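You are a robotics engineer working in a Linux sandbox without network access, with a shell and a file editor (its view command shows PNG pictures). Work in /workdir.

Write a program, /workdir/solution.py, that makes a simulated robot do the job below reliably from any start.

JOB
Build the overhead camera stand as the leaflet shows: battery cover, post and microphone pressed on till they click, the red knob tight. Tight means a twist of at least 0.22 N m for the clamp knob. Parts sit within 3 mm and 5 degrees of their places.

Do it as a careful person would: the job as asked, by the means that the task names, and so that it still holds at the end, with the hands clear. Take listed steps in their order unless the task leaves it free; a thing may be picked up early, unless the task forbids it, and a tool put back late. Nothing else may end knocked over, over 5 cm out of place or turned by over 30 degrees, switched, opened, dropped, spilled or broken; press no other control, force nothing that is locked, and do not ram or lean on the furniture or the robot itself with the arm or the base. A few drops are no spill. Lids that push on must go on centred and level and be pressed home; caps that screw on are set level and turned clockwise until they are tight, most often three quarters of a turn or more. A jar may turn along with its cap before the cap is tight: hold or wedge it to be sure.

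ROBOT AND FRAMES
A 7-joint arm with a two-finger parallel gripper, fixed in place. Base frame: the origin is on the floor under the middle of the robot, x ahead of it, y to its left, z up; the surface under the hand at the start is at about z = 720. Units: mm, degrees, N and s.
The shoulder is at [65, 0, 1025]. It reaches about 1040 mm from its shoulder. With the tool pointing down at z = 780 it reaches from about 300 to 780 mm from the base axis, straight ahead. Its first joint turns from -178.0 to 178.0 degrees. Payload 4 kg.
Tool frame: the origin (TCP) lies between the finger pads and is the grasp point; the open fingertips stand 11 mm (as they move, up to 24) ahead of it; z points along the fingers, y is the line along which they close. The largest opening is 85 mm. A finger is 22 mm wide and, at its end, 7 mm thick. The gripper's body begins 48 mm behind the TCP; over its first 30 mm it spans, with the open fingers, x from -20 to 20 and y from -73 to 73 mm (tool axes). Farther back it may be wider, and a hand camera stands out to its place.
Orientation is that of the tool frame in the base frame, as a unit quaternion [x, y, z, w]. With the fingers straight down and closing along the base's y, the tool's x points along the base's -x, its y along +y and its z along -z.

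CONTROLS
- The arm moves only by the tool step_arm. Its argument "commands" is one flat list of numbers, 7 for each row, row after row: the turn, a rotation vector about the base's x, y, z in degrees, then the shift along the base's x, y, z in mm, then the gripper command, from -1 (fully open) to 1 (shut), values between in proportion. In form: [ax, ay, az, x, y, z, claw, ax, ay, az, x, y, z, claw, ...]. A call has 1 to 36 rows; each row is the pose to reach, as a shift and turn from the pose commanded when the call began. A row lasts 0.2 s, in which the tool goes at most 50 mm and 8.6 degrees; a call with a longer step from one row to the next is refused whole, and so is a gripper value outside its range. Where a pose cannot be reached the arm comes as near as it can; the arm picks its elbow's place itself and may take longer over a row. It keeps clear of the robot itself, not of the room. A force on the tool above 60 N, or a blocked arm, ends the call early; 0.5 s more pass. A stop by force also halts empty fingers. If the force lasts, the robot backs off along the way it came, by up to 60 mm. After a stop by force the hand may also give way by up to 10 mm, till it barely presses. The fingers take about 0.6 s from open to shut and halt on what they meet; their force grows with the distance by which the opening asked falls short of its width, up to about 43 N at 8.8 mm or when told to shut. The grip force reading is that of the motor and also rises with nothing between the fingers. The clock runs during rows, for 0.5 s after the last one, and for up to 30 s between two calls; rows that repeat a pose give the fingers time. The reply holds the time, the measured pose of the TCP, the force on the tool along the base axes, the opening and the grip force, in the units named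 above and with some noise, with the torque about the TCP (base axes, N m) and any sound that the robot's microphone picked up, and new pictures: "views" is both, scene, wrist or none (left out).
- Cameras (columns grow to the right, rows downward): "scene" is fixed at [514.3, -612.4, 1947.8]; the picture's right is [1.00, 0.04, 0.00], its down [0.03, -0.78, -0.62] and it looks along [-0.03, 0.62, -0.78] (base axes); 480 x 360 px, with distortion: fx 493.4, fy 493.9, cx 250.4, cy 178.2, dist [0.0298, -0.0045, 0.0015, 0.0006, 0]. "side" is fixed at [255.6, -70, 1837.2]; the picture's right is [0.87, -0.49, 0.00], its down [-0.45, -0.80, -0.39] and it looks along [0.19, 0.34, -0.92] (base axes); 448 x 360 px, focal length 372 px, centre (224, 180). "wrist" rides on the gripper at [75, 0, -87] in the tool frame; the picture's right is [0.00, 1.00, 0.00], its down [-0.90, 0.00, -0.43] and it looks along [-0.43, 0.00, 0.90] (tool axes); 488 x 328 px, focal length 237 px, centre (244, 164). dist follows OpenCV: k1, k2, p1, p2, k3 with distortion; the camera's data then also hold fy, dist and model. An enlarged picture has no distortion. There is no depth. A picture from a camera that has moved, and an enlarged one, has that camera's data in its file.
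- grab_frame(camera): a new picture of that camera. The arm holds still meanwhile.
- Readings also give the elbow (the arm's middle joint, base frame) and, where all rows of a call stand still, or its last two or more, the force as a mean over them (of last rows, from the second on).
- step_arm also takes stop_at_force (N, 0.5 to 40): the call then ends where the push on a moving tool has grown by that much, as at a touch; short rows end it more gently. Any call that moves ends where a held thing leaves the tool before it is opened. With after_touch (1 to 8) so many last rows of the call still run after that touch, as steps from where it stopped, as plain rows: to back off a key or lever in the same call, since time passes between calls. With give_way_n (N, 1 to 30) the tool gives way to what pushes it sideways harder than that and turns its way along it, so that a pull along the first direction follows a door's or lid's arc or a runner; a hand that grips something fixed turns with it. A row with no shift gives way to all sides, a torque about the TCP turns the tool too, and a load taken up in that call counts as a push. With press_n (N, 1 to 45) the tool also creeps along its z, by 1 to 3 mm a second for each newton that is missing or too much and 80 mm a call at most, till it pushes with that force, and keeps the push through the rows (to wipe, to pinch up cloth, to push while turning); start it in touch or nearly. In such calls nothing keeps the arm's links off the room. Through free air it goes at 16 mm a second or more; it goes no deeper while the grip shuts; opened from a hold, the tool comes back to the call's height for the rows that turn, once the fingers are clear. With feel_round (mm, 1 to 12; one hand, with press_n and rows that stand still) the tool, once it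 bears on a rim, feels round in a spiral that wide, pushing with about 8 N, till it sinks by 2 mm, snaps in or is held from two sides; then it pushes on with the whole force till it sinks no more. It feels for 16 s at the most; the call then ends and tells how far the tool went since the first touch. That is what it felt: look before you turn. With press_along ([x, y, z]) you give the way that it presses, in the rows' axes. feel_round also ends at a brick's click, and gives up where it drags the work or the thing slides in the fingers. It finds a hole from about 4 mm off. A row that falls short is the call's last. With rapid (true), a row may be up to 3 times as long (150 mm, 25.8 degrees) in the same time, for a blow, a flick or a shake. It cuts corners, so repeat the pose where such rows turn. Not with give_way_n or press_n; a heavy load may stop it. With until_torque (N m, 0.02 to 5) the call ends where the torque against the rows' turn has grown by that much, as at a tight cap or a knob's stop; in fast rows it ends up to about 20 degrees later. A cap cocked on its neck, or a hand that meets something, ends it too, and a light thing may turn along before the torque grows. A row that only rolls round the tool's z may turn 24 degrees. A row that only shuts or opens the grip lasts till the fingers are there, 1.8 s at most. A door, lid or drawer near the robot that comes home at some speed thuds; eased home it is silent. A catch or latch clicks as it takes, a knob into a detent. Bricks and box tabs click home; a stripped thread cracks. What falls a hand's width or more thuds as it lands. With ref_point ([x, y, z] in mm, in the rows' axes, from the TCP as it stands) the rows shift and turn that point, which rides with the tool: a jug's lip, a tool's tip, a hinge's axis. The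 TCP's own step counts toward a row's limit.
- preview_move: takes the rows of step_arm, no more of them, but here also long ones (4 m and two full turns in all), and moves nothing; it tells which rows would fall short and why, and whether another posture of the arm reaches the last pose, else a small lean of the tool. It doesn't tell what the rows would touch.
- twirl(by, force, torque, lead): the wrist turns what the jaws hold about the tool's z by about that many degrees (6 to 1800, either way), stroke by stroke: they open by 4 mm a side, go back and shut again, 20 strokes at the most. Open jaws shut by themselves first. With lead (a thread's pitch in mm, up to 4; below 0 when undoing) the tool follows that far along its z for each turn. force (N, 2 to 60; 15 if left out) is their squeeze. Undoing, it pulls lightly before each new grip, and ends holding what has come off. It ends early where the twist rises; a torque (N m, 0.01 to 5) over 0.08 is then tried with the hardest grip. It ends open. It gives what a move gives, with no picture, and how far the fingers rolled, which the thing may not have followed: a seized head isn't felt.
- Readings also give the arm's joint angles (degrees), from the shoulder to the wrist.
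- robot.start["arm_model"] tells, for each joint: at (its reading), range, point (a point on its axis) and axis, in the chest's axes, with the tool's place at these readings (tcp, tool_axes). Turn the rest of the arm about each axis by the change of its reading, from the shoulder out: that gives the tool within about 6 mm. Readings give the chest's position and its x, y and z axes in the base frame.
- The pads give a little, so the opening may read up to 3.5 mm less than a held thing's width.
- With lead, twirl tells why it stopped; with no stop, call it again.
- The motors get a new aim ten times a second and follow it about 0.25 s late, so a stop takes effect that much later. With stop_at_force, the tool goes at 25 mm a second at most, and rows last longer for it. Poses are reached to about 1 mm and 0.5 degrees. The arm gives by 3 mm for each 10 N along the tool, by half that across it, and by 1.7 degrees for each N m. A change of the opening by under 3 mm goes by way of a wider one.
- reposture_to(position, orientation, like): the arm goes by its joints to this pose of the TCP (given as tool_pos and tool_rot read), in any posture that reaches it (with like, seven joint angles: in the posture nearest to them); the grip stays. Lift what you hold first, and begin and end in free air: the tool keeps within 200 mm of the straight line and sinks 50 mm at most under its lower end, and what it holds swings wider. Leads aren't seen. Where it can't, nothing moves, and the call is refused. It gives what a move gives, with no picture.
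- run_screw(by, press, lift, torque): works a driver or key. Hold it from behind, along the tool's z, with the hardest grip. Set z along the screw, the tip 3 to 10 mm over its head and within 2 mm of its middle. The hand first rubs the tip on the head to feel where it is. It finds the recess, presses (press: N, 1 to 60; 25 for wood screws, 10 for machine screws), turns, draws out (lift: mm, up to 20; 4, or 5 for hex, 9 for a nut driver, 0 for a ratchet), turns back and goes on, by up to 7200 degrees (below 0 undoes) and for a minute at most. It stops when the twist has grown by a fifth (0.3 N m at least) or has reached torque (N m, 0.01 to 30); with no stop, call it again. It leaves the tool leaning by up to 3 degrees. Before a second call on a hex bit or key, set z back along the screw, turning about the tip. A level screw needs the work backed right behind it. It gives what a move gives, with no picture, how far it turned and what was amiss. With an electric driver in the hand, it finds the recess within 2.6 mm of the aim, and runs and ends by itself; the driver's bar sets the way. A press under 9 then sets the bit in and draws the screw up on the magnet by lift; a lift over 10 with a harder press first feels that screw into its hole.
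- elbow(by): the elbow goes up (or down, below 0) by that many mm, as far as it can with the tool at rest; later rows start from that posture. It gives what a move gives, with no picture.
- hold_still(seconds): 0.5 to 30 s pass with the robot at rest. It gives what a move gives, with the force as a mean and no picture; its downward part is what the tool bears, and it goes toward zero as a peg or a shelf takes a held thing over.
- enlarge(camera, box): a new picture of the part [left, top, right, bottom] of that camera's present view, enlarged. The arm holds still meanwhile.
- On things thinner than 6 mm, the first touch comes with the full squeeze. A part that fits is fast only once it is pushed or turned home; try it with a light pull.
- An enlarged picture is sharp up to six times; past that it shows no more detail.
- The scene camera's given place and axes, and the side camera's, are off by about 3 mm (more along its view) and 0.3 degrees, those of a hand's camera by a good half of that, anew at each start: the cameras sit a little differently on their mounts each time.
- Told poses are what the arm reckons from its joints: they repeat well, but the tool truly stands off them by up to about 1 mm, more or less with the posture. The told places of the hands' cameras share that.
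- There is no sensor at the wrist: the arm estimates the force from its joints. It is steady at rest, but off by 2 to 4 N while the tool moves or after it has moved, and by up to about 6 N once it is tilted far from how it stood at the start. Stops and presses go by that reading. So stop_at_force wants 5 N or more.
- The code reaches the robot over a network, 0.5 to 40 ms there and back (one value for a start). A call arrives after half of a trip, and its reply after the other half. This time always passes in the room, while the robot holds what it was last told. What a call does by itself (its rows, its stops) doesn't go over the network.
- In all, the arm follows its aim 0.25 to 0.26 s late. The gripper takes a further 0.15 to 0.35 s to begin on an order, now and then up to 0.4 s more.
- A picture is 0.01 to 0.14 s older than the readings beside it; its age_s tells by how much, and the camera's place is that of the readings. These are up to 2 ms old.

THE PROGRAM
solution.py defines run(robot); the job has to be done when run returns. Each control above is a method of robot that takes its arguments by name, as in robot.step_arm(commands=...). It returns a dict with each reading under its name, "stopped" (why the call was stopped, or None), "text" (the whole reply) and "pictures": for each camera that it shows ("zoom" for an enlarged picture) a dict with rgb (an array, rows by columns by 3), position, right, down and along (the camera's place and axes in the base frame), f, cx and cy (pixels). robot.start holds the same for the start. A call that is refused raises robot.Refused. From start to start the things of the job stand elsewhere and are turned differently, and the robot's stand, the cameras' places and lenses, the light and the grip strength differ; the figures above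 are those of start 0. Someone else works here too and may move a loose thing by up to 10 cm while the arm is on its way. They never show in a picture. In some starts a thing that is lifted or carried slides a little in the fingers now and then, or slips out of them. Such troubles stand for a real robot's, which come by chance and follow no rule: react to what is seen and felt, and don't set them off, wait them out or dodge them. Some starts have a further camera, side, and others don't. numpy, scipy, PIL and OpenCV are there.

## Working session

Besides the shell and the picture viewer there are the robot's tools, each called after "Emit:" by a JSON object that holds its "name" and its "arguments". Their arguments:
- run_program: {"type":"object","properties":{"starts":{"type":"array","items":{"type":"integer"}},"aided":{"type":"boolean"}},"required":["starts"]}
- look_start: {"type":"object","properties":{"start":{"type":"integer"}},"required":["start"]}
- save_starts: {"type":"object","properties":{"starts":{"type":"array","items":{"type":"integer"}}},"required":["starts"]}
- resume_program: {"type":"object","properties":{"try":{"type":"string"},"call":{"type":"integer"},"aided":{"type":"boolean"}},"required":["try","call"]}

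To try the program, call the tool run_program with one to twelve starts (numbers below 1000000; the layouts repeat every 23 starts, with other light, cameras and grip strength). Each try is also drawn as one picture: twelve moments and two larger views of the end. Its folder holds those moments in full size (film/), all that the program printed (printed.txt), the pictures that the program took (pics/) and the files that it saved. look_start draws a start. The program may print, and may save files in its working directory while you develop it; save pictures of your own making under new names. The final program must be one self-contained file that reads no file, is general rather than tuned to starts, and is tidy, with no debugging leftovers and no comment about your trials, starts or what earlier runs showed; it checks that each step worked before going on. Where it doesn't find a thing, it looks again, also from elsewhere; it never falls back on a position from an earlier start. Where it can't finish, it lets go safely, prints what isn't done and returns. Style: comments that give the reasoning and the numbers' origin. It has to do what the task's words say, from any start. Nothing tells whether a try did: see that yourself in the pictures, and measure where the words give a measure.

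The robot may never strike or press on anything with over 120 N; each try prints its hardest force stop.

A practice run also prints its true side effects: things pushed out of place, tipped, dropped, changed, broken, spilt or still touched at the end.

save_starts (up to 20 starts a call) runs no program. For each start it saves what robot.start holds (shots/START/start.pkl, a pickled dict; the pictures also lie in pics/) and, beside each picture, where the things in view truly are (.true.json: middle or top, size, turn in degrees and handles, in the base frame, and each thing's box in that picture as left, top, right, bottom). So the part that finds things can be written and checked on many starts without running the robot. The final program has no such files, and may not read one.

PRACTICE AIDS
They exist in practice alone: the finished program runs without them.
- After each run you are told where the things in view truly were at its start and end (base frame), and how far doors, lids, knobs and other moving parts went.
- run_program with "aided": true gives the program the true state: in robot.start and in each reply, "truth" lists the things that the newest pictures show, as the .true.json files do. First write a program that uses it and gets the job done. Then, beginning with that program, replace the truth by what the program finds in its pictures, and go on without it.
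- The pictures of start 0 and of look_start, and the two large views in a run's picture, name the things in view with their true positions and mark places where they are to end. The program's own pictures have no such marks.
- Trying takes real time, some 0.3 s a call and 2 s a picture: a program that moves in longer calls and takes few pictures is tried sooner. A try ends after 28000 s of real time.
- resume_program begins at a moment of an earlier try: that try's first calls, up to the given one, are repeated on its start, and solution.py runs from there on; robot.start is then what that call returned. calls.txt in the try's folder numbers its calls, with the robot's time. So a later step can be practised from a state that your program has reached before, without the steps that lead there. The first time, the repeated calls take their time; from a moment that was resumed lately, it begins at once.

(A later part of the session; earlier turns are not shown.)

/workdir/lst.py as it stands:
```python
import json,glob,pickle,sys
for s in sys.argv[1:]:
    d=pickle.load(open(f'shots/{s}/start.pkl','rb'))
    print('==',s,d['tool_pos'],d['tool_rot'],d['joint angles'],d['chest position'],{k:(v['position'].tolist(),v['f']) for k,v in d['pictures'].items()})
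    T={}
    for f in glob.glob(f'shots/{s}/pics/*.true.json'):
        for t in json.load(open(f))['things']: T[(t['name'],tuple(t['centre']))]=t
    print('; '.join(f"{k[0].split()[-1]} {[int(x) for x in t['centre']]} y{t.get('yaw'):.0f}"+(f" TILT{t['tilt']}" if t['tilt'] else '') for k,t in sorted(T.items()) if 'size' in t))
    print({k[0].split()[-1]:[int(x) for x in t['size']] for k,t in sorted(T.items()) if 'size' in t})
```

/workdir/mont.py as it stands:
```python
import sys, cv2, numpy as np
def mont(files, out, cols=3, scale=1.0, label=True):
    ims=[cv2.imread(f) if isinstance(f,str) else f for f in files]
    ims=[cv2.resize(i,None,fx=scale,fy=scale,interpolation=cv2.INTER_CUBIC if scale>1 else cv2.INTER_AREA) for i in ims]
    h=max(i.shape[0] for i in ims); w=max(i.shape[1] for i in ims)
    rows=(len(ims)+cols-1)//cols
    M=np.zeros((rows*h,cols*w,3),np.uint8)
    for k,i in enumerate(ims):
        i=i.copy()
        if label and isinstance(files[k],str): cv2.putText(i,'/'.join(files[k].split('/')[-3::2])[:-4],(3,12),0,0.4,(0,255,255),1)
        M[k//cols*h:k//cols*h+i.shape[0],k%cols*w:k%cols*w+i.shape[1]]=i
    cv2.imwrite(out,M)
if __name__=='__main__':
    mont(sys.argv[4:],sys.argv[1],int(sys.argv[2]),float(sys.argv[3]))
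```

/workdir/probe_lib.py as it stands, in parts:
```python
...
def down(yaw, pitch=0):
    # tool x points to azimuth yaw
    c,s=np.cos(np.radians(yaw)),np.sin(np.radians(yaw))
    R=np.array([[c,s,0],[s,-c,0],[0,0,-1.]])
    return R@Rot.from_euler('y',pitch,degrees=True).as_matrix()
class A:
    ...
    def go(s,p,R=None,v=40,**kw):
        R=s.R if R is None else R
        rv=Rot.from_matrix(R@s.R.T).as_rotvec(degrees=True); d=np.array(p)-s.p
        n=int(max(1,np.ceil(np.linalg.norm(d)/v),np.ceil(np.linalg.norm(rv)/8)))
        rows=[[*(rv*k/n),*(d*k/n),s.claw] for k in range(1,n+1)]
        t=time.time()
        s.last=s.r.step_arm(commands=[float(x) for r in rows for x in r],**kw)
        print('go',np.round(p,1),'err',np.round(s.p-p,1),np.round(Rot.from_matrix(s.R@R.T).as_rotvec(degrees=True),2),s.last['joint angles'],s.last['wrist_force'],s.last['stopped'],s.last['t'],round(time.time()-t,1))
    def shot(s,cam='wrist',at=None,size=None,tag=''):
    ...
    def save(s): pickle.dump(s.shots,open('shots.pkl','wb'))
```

```bash
cd /workdir; grep -v shot runs/004*/printed.txt | cut -c1-200 | head -24;  grep GRIP runs/004*/printed.txt; grep -v -e None -e shot -e GRIP runs/004*/printed.txt
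```

```text
go [ 350  250 1070] err [-0.1 -0.8  0.1] [-0.11 -0.02 -0.3 ] [61.5, 10.2, 25.5, 91.4, -4.3, 79.4, -15.8] [-0.9, 0.9, -0.8] None 4.7 3.7
go [ 447.   60. 1070.] err [ 0.1  0.2 -0.1] [0.2  0.13 0.14] [63.2, 26.0, 36.2, 91.9, 29.3, 85.3, -26.4] [-0.8, 0.9, 0.4] None 6.8 1.7
go [ 447.   60. 1070.] err [-0.4  0.2 -0.1] [ 0.08 -0.17  0.08] [51.5, 24.0, 18.2, 91.6, 34.9, 89.2, 56.9] [-0.9, -0.3, -0.3] None 9.8 2.4
go [ 446.6   60.2 1069.9] err [0.  0.  0.1] [-0.08  0.13  0.11] [51.5, 24.0, 18.3, 91.6, 34.9, 89.2, 57.0] [-1.1, -0.2, -0.5] None 10.6 0.7
go [ 446.6   60.2 1070. ] err [0. 0. 0.] [0. 0. 0.] [51.5, 24.0, 18.3, 91.6, 34.9, 89.2, 57.0] [-1.0, 0.0, -0.6] None 11.8 1.0
go [ 446.6   60.2 1070. ] err [0. 0. 0.] [0. 0. 0.] [51.5, 24.0, 18.3, 91.6, 34.9, 89.2, 57.0] [-1.0, 0.2, -0.8] None 13.1 1.1
go [ 446.6   60.2 1070. ] err [0. 0. 0.] [0. 0. 0.] [51.5, 24.0, 18.3, 91.6, 34.9, 89.2, 57.0] [-0.9, -0.1, -0.4] None 14.5 1.1
go [ 447.   60. 1070.] err [0.3 0.4 0. ] [0.21 0.15 0.04] [32.4, 11.8, 30.0, 90.0, -6.2, 79.8, 18.2] [-0.4, 0.0, -0.5] None 17.6 2.5
go [ 145.2  295.2 1000. ] err [-0.9 -0.2 -0.2] [-0.23 -0.34  0.03] [67.9, 3.5, -6.6, 112.1, 0.9, 64.6, -29.9] [-0.2, -1.8, -0.9] None 20.2 2.2
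go [145.2 295.2 860. ] err [ 0.9 -0.6  0. ] [0.11 0.04 0.03] [71.8, 17.4, -1.9, 127.4, 0.8, 35.2, -29.4] [-1.1, 0.2, 0.4] None 21.6 1.7
go [177. 327. 860.] err [ 0.   0.3 -0.4] [0.11 0.04 0.03] [68.8, 21.4, -1.6, 120.5, 0.8, 38.0, -25.9] [-0.4, -1.1, -0.4] None 23.1 1.2
go [177.  327.  768.5] err [ 0.1 -0.2  0.4] [0.11 0.04 0.03] [69.2, 34.3, -1.1, 125.1, 1.5, 20.6, -26.5] [0.0, -0.1, 1.1] None 24.5 1.3
go [177.1 326.8 768.9] err [-0.1  0.1  0.2] [0. 0. 0.] [69.2, 34.3, -1.1, 125.2, 1.5, 20.5, -26.5] [0.0, -0.1, 0.6] None 26.2 2.0
GRIP battery 25.6 41.9
go [ 177.  327. 1070.] err [0.7 0.5 0. ] [-0.11 -0.04 -0.08] [66.7, 5.7, -3.8, 96.1, 0.5, 78.3, -25.7] [-0.3, -0.2, -1.3] None 28.4 4.1
GRIP battery 25.6 41.9
go [ 447.   60. 1070.] err [-0.3  0.   0.2] [ 0.06  0.03 -0.07] [51.8, 24.0, 18.9, 91.5, 34.6, 89.2, -32.7] [-2.4, -0.5, -1.2] None 31.3 4.3
go [ 447.   60. 1070.] err [-0.1  0.1 -0.7] [-0.36 -0.1  -0.14] [61.5, 47.0, 23.8, 95.3, 50.5, 100.4, -48.3] [-1.1, 0.8, 1.5] None 33.0 2.8
go [ 447.   60. 1070.] err [ 0.2 -0.3  0.9] [ 0.47 -0.03 -0.08] [22.4, 11.2, 17.7, 89.7, -3.9, 79.5, 15.5] [-1.1, 0.1, -0.8] None 36.0 4.8
go [ 177.  327. 1070.] err [-0.2  0.1 -0.7] [-0.09  0.21  0.03] [57.5, 6.1, -14.0, 96.0, 1.4, 78.2, -26.7] [-1.7, -0.5, -1.0] None 39.3 4.9
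go [177.  327.  778.5] err [0.3 0.8 1. ] [ 0.19 -0.17  0.03] [65.5, 32.9, -6.3, 124.7, 9.2, 22.6, -34.4] [0.0, -0.6, -0.2] None 42.2 4.8
go [177.  327.  768.8] err [-0.2  0.4  0.1] [-0.27 -0.24  0.03] [66.2, 34.6, -5.7, 124.8, 9.6, 21.2, -34.8] [-0.9, -0.6, 3.1] None 42.9 1.2
go [176.8 327.4 768.9] err [ 0.1 -1.1 -1. ] [0. 0. 0.] [66.2, 34.7, -5.6, 125.0, 9.6, 20.9, -34.8] [-1.2, -0.3, 0.3] None 44.0 1.2
go [ 177.  327. 1000.] err [-0.5  0.2  0. ] [ 0.26 -0.02  0.13] [59.7, 8.8, -11.9, 106.1, 1.8, 65.0, -27.1] [-1.7, 0.6, -1.7] None 45.8 1.4
GRIP battery 25.6 41.9
GRIP battery 25.6 41.9
GRIP sleeve 31.4 41.5
GRIP sleeve 31.4 41.6
GRIP boom 49.9 42.5
GRIP boom 49.9 42.2
GRIP washer 32.0 41.8
GRIP washer 32.0 41.8
GRIP weight 38.7 41.6
GRIP weight 38.7 41.3
GRIP lamp 38.1 41.2
GRIP lamp 38.1 41.9
GRIP camera 41.9 42.3
GRIP camera 41.9 41.6
GRIP foam 31.7 1.2
GRIP foam 31.7 0.8
GRIP cover 42.2 41.6
GRIP cover 42.2 41.9
GRIP post 19.8 42.3
GRIP post 19.8 41.6
GRIP knob 38.1 41.8
GRIP knob 38.1 41.5
GRIP mic 17.6 41.8
GRIP mic 17.6 41.7
go [ 447.   60. 1070.] err [-0.1  1.2 -0.4] [ 2.8   0.13 -0.14] [74.3, 51.1, 46.8, 95.2, 40.1, 88.9, -36.3] [-2.3, -0.1, 1.7] stopped in row 6: the held thing left the tool; the commanded pose is now the measured one 227.8 3.0
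```

```bash
cd /workdir; cat > meas.py <<'E'
import pickle,numpy as np,cv2
from mont import mont
def proj(c,P):
    q=(P-c['position'])@np.array([c['right'],c['down'],c['along']]).T
    return np.stack([c['cx']+c['f']*q[...,0]/q[...,2],c['cy']+c['f']*q[...,1]/q[...,2]],-1)
def rect(c,o,ex,ey,xr,yr,s=5,step=10,gamma=1,grid=True):
    xs=np.arange(xr[0]*s,xr[1]*s)/s; ys=np.arange(yr[0]*s,yr[1]*s)/s
    P=np.array(o)+xs[None,:,None]*np.array(ex)+ys[:,None,None]*np.array(ey)
    uv=proj(c,P).astype(np.float32)-.5
    im=cv2.remap(c['rgb'][...,::-1].copy(),uv[...,0],uv[...,1],cv2.INTER_CUBIC)
    im=(255*(im/255.)**gamma).astype(np.uint8)
    ov=im.copy()
    for x in range(int(np.ceil(xr[0]/step))*step,xr[1],step):
        X=int((x-xr[0])*s); cv2.line(ov,(X,0),(X,9999 if grid else 10),(255,255,0),1)
    for y in range(int(np.ceil(yr[0]/step))*step,yr[1],step):
        Y=int((y-yr[0])*s); cv2.line(ov,(0,Y),(9999 if grid else 10,Y),(255,255,0),1)
    im=cv2.addWeighted(im,.75,ov,.25,0)
    for x in range(int(np.ceil(xr[0]/step))*step,xr[1],step): cv2.putText(im,str(x),(int((x-xr[0])*s)-8,10),0,.35,(0,255,255))
    for y in range(int(np.ceil(yr[0]/step))*step,yr[1],step): cv2.putText(im,str(y),(0,int((y-yr[0])*s)+4),0,.35,(0,255,255))
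    return im
E
cat > t.py <<'E'
from meas import *
S=pickle.load(open('runs/004_start7/shots.pkl','rb'))
ims=[]
c=S[0]; R=c['tool_R']; ims.append(rect(c,c['tool_pos'],R[:,0],R[:,2],(-90,120),(-220,30),3,20,.6))
c=S[1]; R=c['tool_R']; ims.append(rect(c,c['tool_pos'],R[:,1],R[:,2],(-105,105),(-220,30),3,20,.6))
mont(ims,'tmp/a.png',2)
ims=[]
for c in S[2:6]:
    R=c['tool_R']; ims.append(rect(c,c['tool_pos'],R[:,1],R[:,2],(-80,80),(-90,30),4,10,.5)); print(c['width'])
mont(ims,'tmp/b.png',2)
E
python3 t.py
```

```text
85.1
60.2
33.9
0.0
```

View /workdir/tmp/a.png

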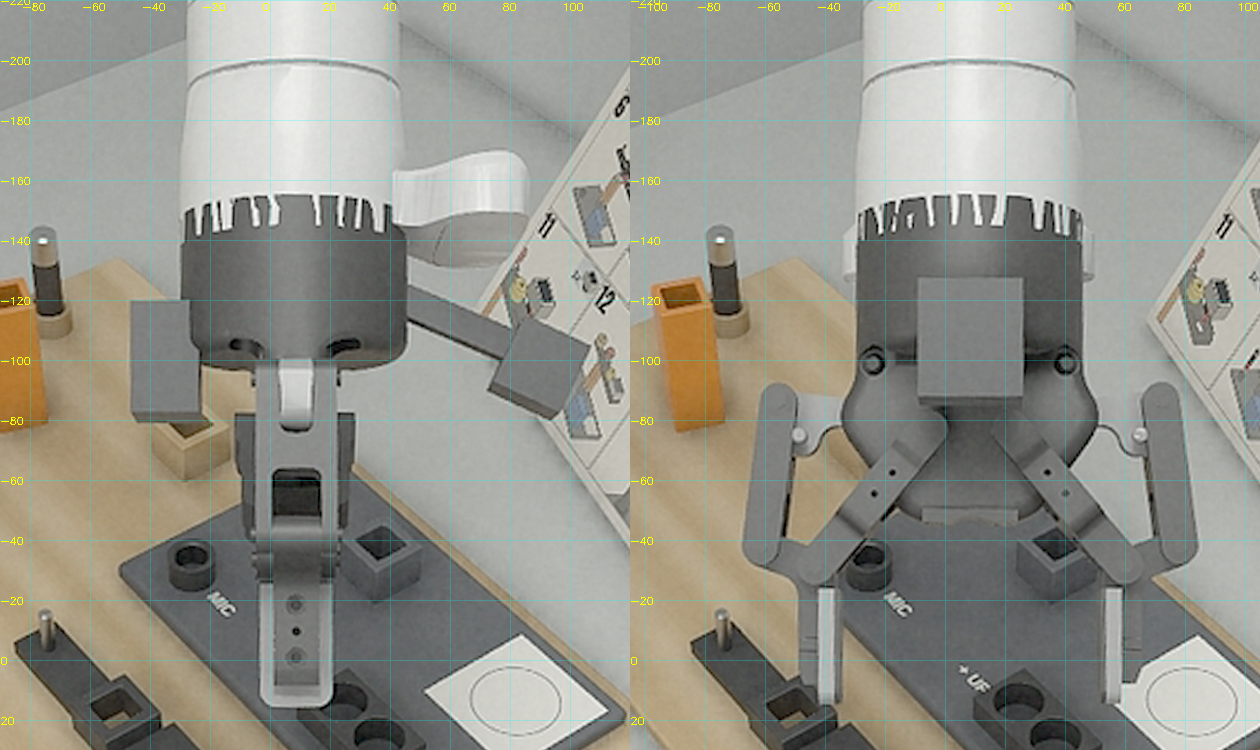

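View /workdir/tmp/b.png

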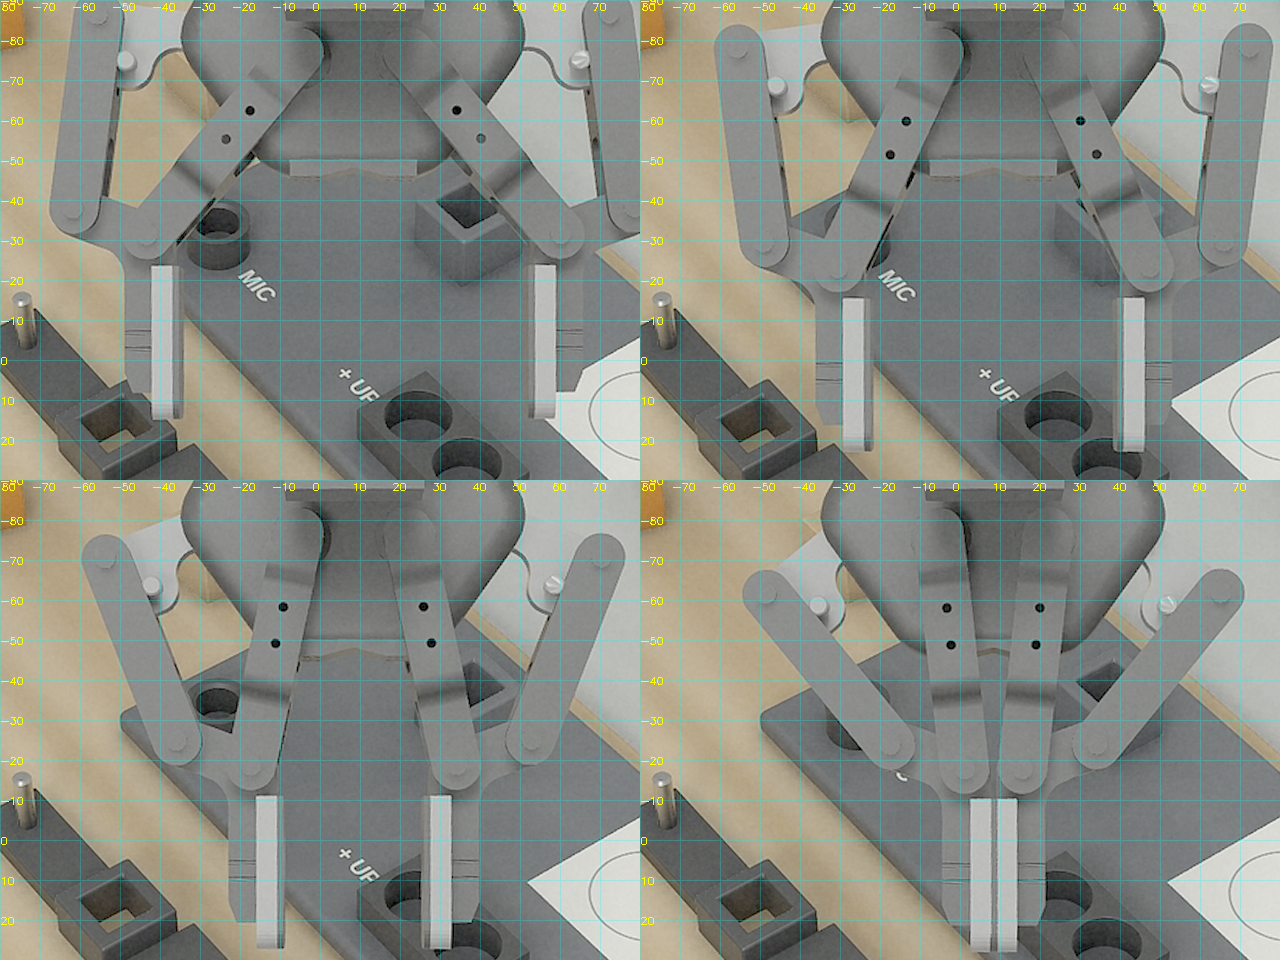

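```bash
cd /workdir; cat > t.py <<'E'
from meas import *
S=pickle.load(open('runs/004_start7/shots.pkl','rb'))
D={c['tag']:c for c in S}
names=['battery','sleeve','boom','washer','weight','lamp','camera','foam','cover','post','knob','mic']
g=lambda c:(255*(c['rgb'][...,::-1]/255.)**.8).astype(np.uint8)
mont([g(D[n+'_profile']) for n in names],'tmp/a.png',4,.85)
mont([g(D[n+'_under']) for n in names],'tmp/b.png',4,.85)
mont([g(D[n+'_top']) for n in names],'tmp/c.png',4,.85)
mont([g(D[n+'_held']) for n in names],'tmp/d.png',4,.85)
E
python3 t.py
```

```text
(no output)
```

View /workdir/tmp/a.png

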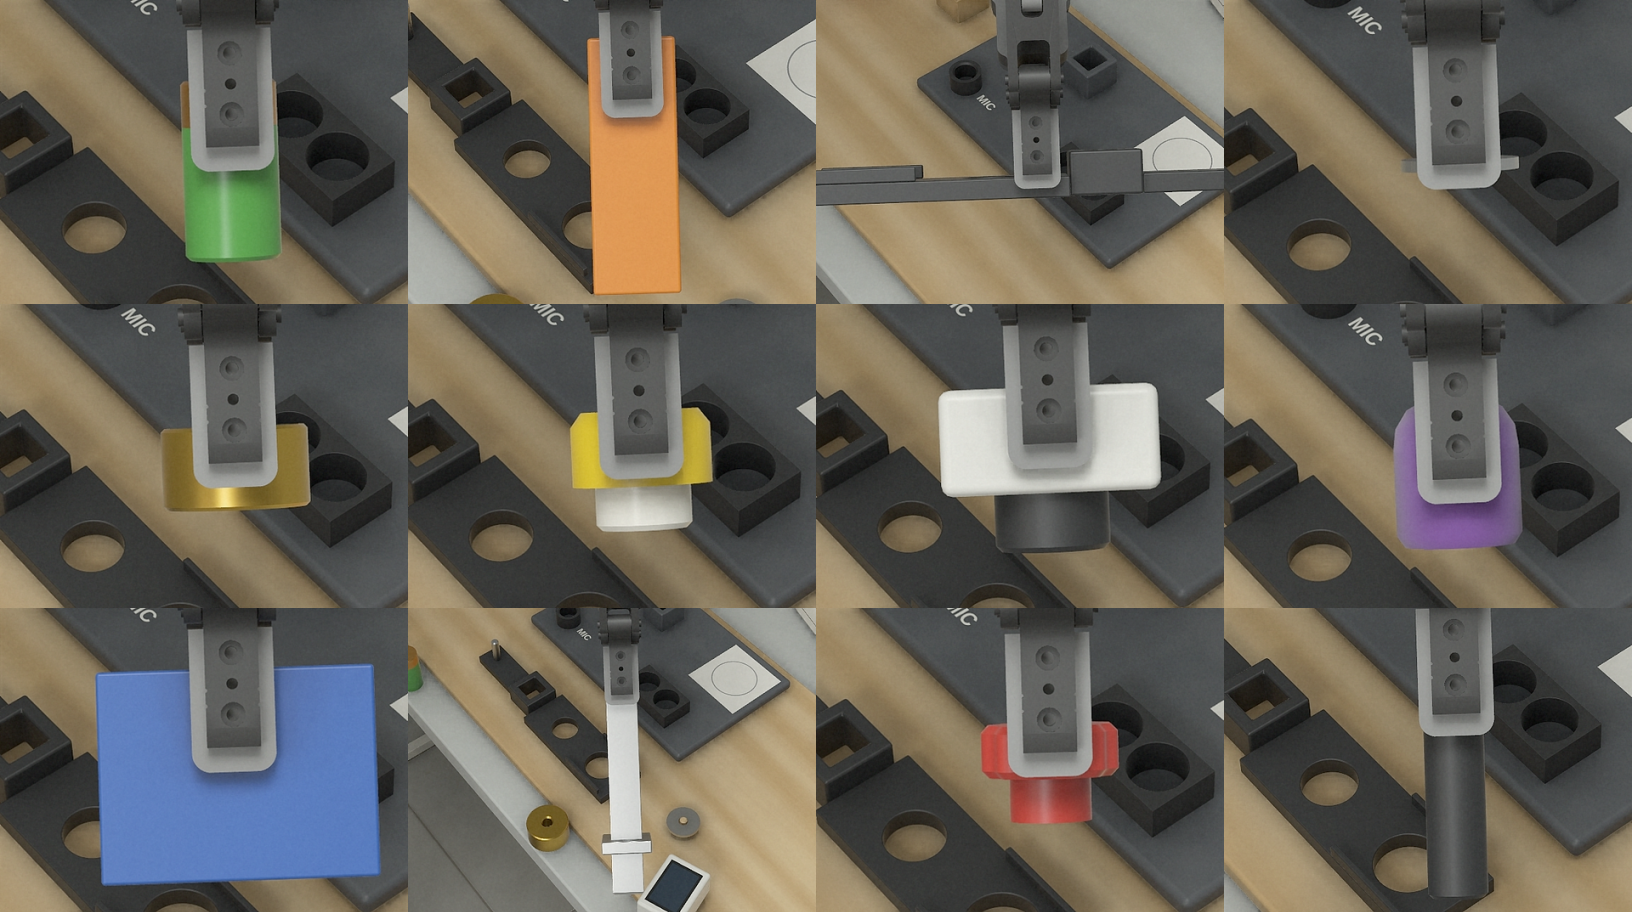

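View /workdir/tmp/b.png

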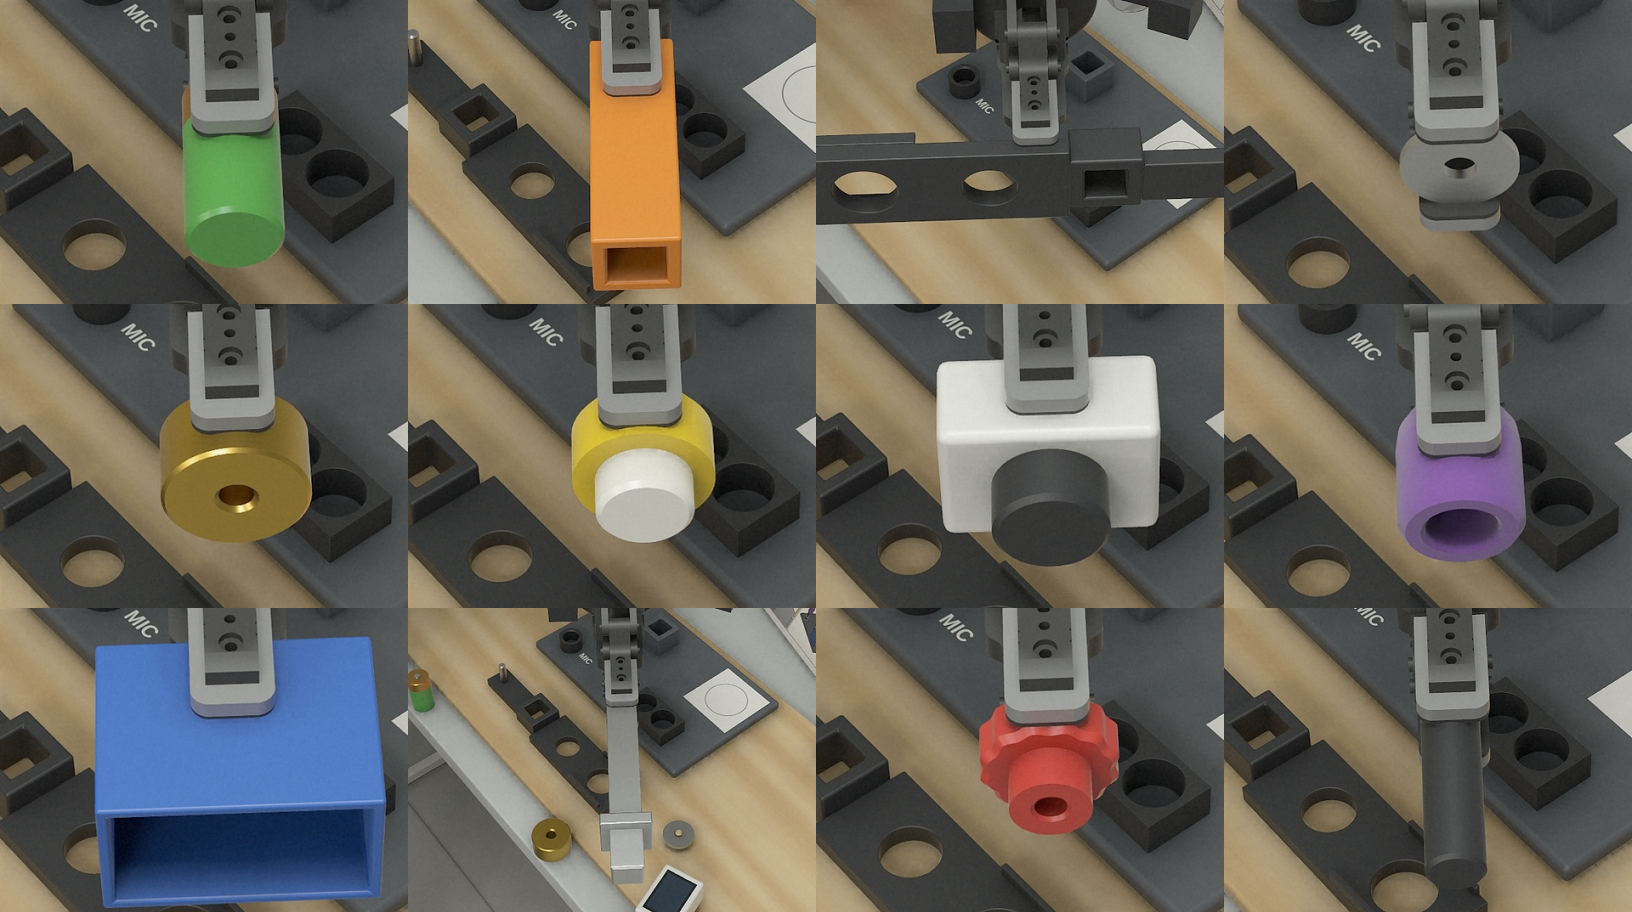

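View /workdir/tmp/c.png

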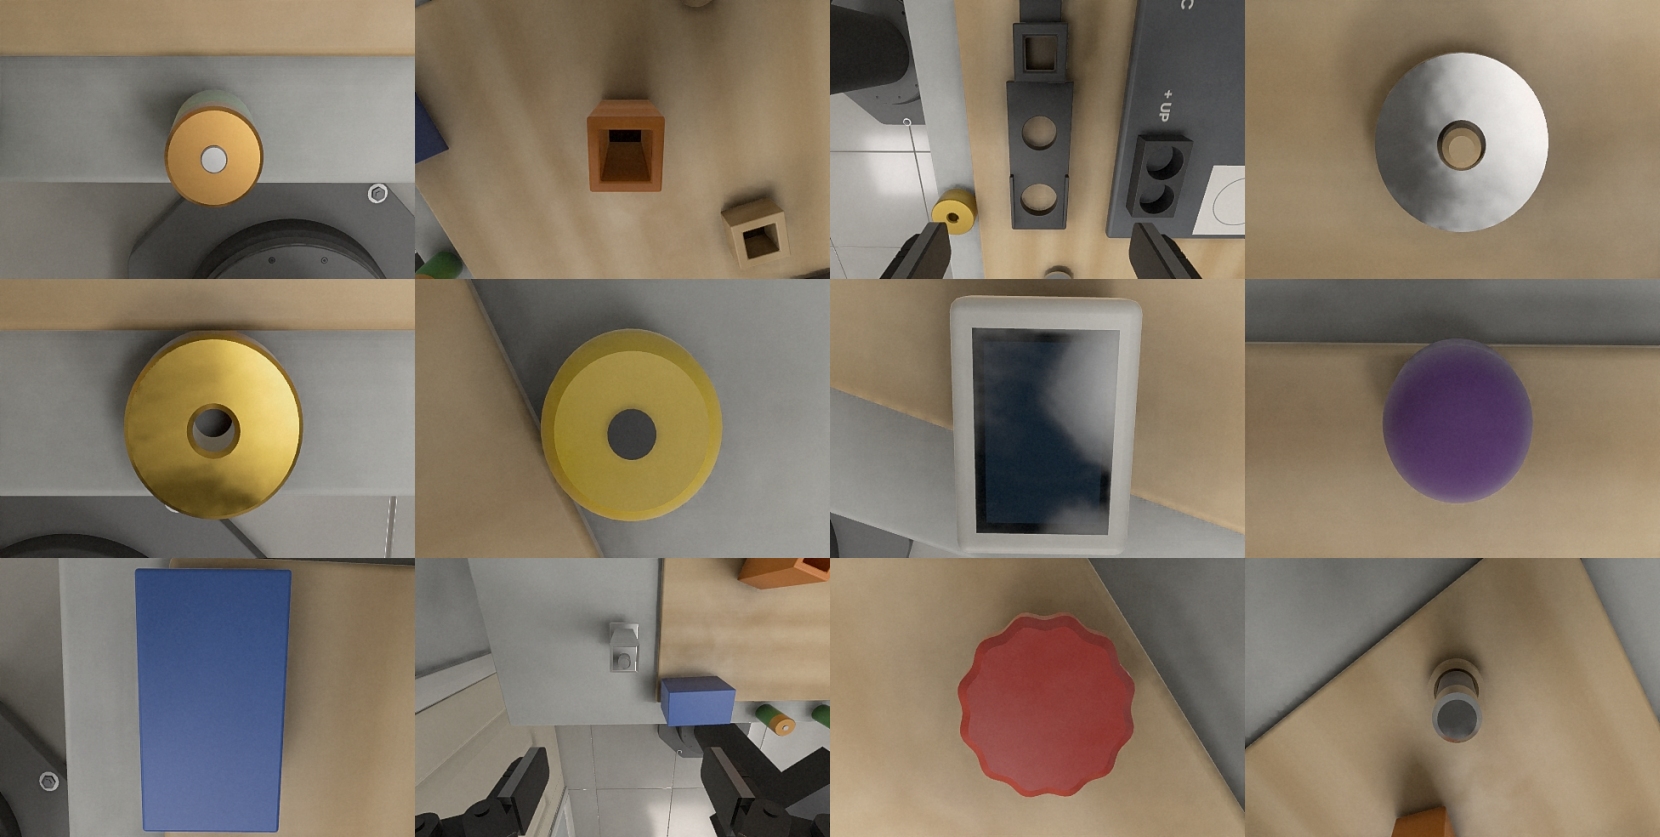

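View /workdir/tmp/d.png

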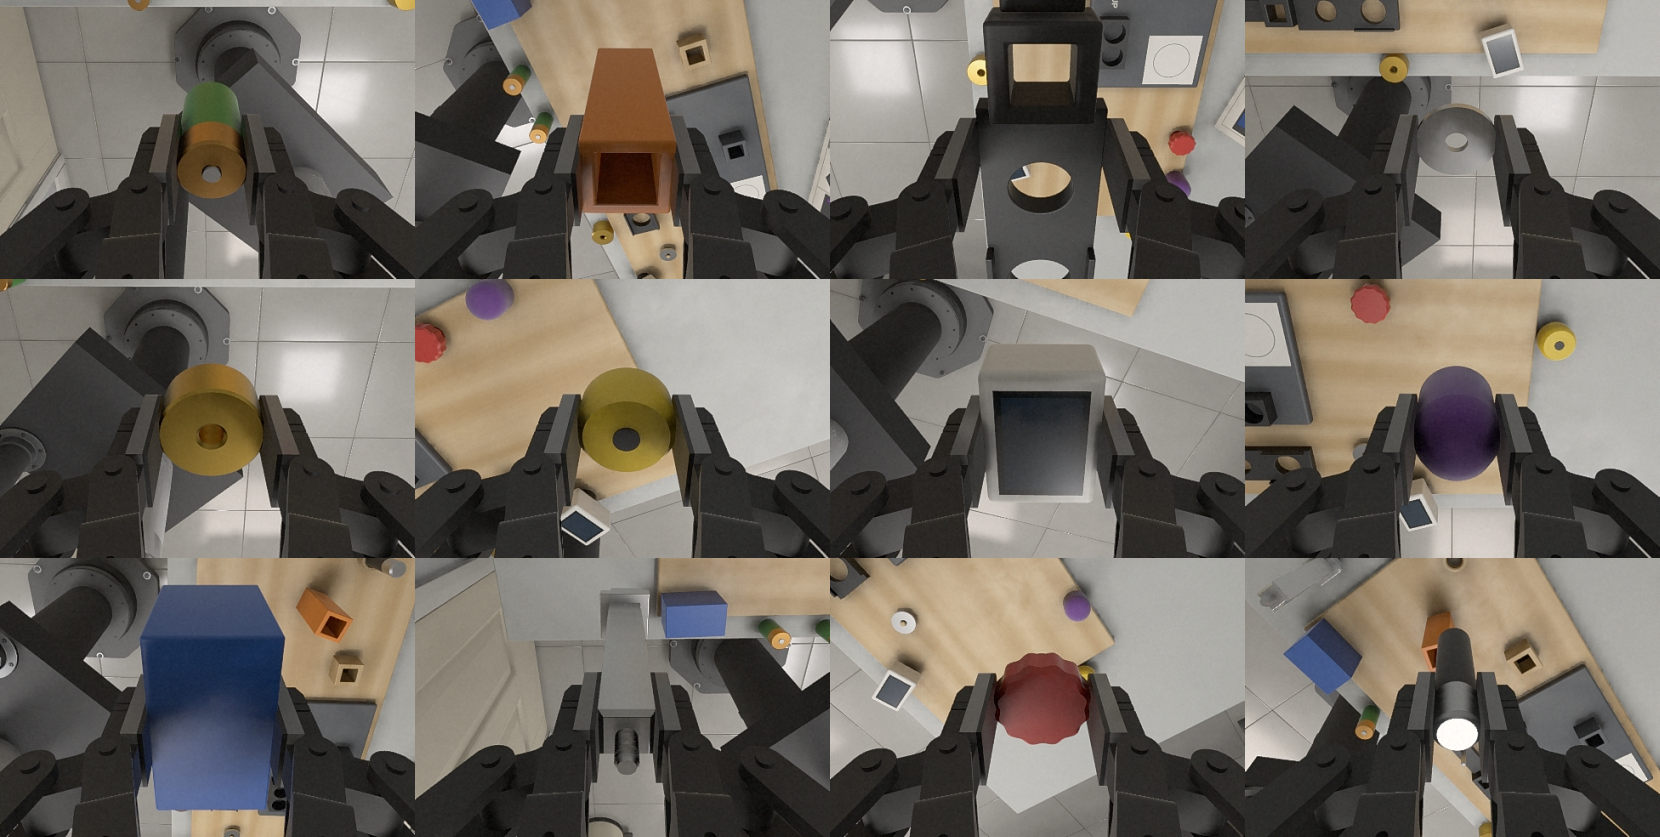

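```bash
cd /workdir; cat > t.py <<'E'
from meas import *
S=pickle.load(open('runs/004_start7/shots.pkl','rb'))
D={c['tag']:c for c in S}
ims=[]
for n,zr in (('battery',(-10,55)),('lamp',(-10,55)),('camera',(-10,55)),('foam',(-10,55)),('knob',(-10,55)),('post',(90,155))):
    c=D[n+'_profile']; R=c['tool_R']; ims.append(rect(c,c['tool_pos']+R@[8.7,0,3.3],R[:,0],R[:,2],(-32,32),zr,7,5,.8))
mont(ims,'tmp/a.png',3)
u=np.array([1,-1,0])/2**.5; v=np.array([1,1,0])/2**.5
c=D['boom_profile']; R=c['tool_R']
ims=[rect(c,c['tool_pos']+R@[8.7,22,3.3],-R[:,0],R[:,2],(-125,125),(-5,35),6,10,.6)]
ims+=[rect(D['boom_top'],[341,280,742],u,-v,(-125,125),(-35,35),6,10,.6)]
S=pickle.load(open('runs/003_start7/shots.pkl','rb'))
ims+=[rect(S[6],[441,385,744],u,-v,(-135,135),(-90,90),5.5,10,.6)]
cv2.imwrite('tmp/b.png',np.vstack([cv2.copyMakeBorder(i,0,0,0,1500-i.shape[1],0) for i in ims]))
E
python3 t.py
```

```text
(no output)
```

View /workdir/tmp/a.png

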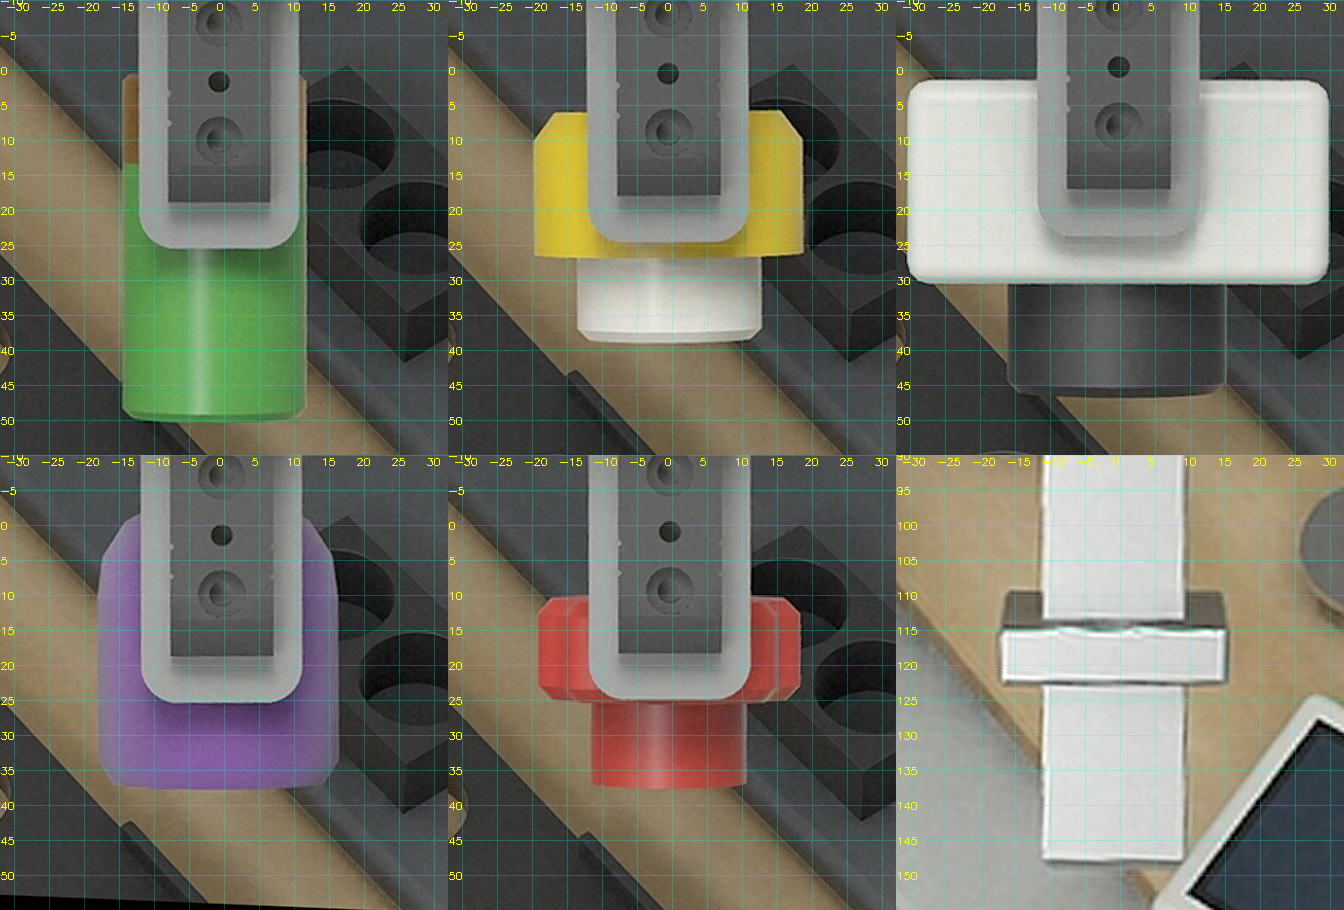

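View /workdir/tmp/b.png

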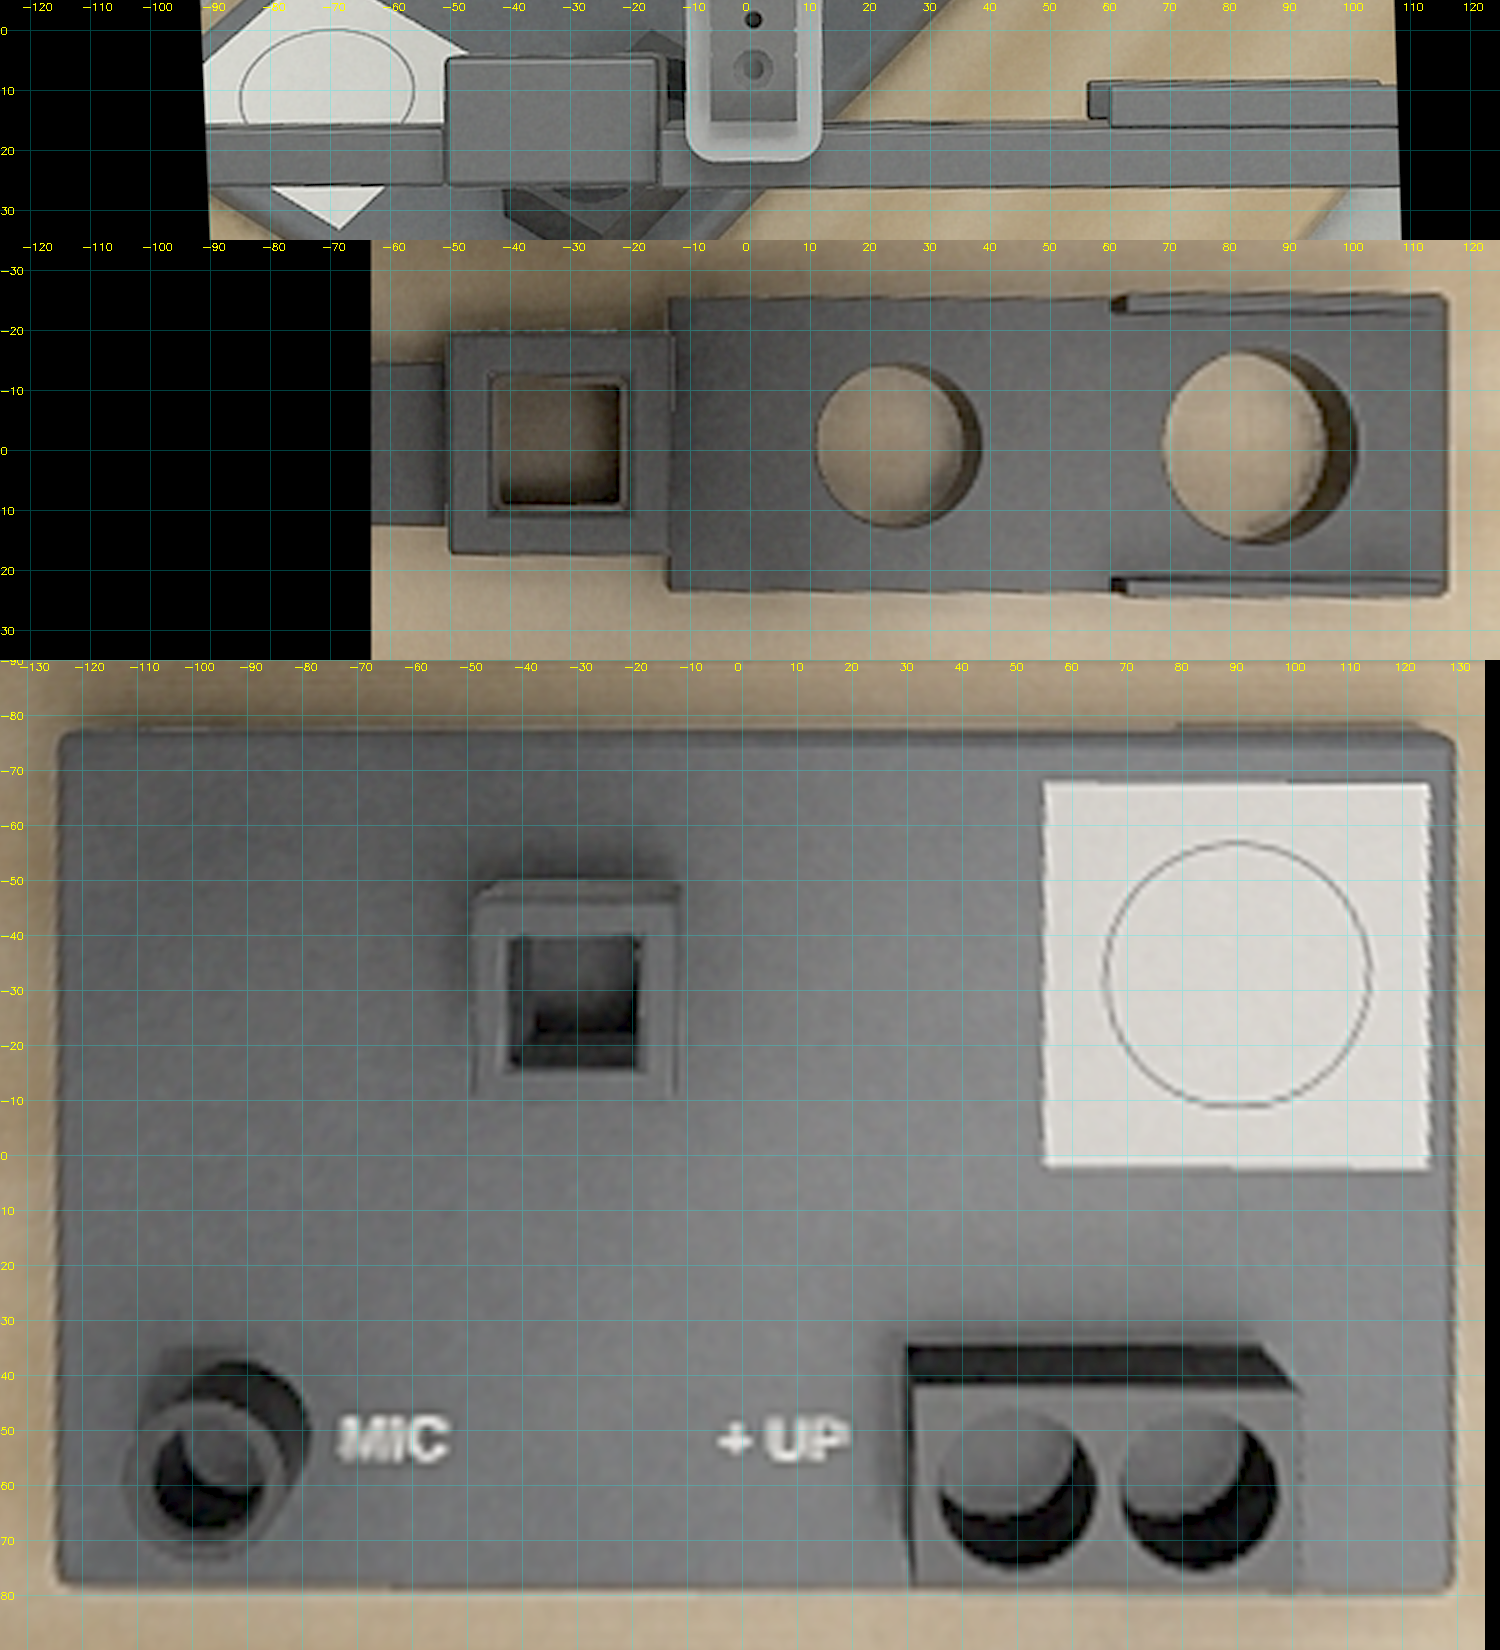

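```bash
cd /workdir
cat probe_lib.py > solution.py; cat >> solution.py <<'E'
def run(robot):
    a=A(robot)
    T=robot.start['truth']
    w=[t for t in T if 'washer' in t['name']][0]
    yaw=w['yaw']; u=np.array([np.cos(np.radians(yaw)),np.sin(np.radians(yaw)),0]); v=np.cross([0,0,1],u)
    bc=np.array(w['centre'])-190*u+70*v; bc[2]=0
    def clamp(p,R):
        p=np.array(p,float)
        while np.linalg.norm(p-309.5*R[:,2]-[65,0,1025])>705: p[:2]=[65,0]+(p[:2]-[65,0])*.99
        return p
    def tile(box,tag):
        r=robot.enlarge(camera='wrist',box=box)
        a.shots.append(dict(r['pictures']['zoom'],tag=tag,cam='wrist',tool_pos=a.p,tool_R=a.R,q=a.last['joint angles'],width=a.last['width'],truth=r.get('truth')))
    R=down(yaw+90,10)
    for k in (-360,-120,120,360):
        a.go(clamp(bc+k*u+[0,0,1090],R),R)
        a.shot(tag='survey')
        tile([0,0,305,205],'tile'); tile([183,0,488,205],'tile')
    a.shot('scene',tag='scene')
    T=a.shots[-1]['truth']+T; seen=set(); parts=[]
    for t in T:
        if 'size' in t and max(t['size'])<250 and tuple(t['centre']) not in seen: seen.add(tuple(t['centre'])); parts.append(t)
    parts.sort(key=lambda t:-np.dot(t['centre'],u))
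    for t in parts:
        c=np.array(t['centre'])
        for s in (110,-110):
            p=c+s*u-20*v; p[2]=960 if c[2]<800 else 1000
            a.go(clamp(p,R),R); a.shot('wrist',c,max(t['size'])+50,t['name']); a.shots[-1]['thing']=t
    base=bc+55*v+[0,0,745]
    for y in (-100,-30,30,100):
        R=down(yaw+90+y)
        a.go(base+[0,0,140]-R[:,0]*20,R); a.shot('wrist',base,230,'base')
        if y in (-100,100,30):
            for f in ((-30,33,20),(62,-52,10),(-93,-52,10)):
                a.shot('wrist',base+f[0]*u+f[1]*v+[0,0,f[2]],80,'feature')
    a.save()
E
```

```text
(no output)
```

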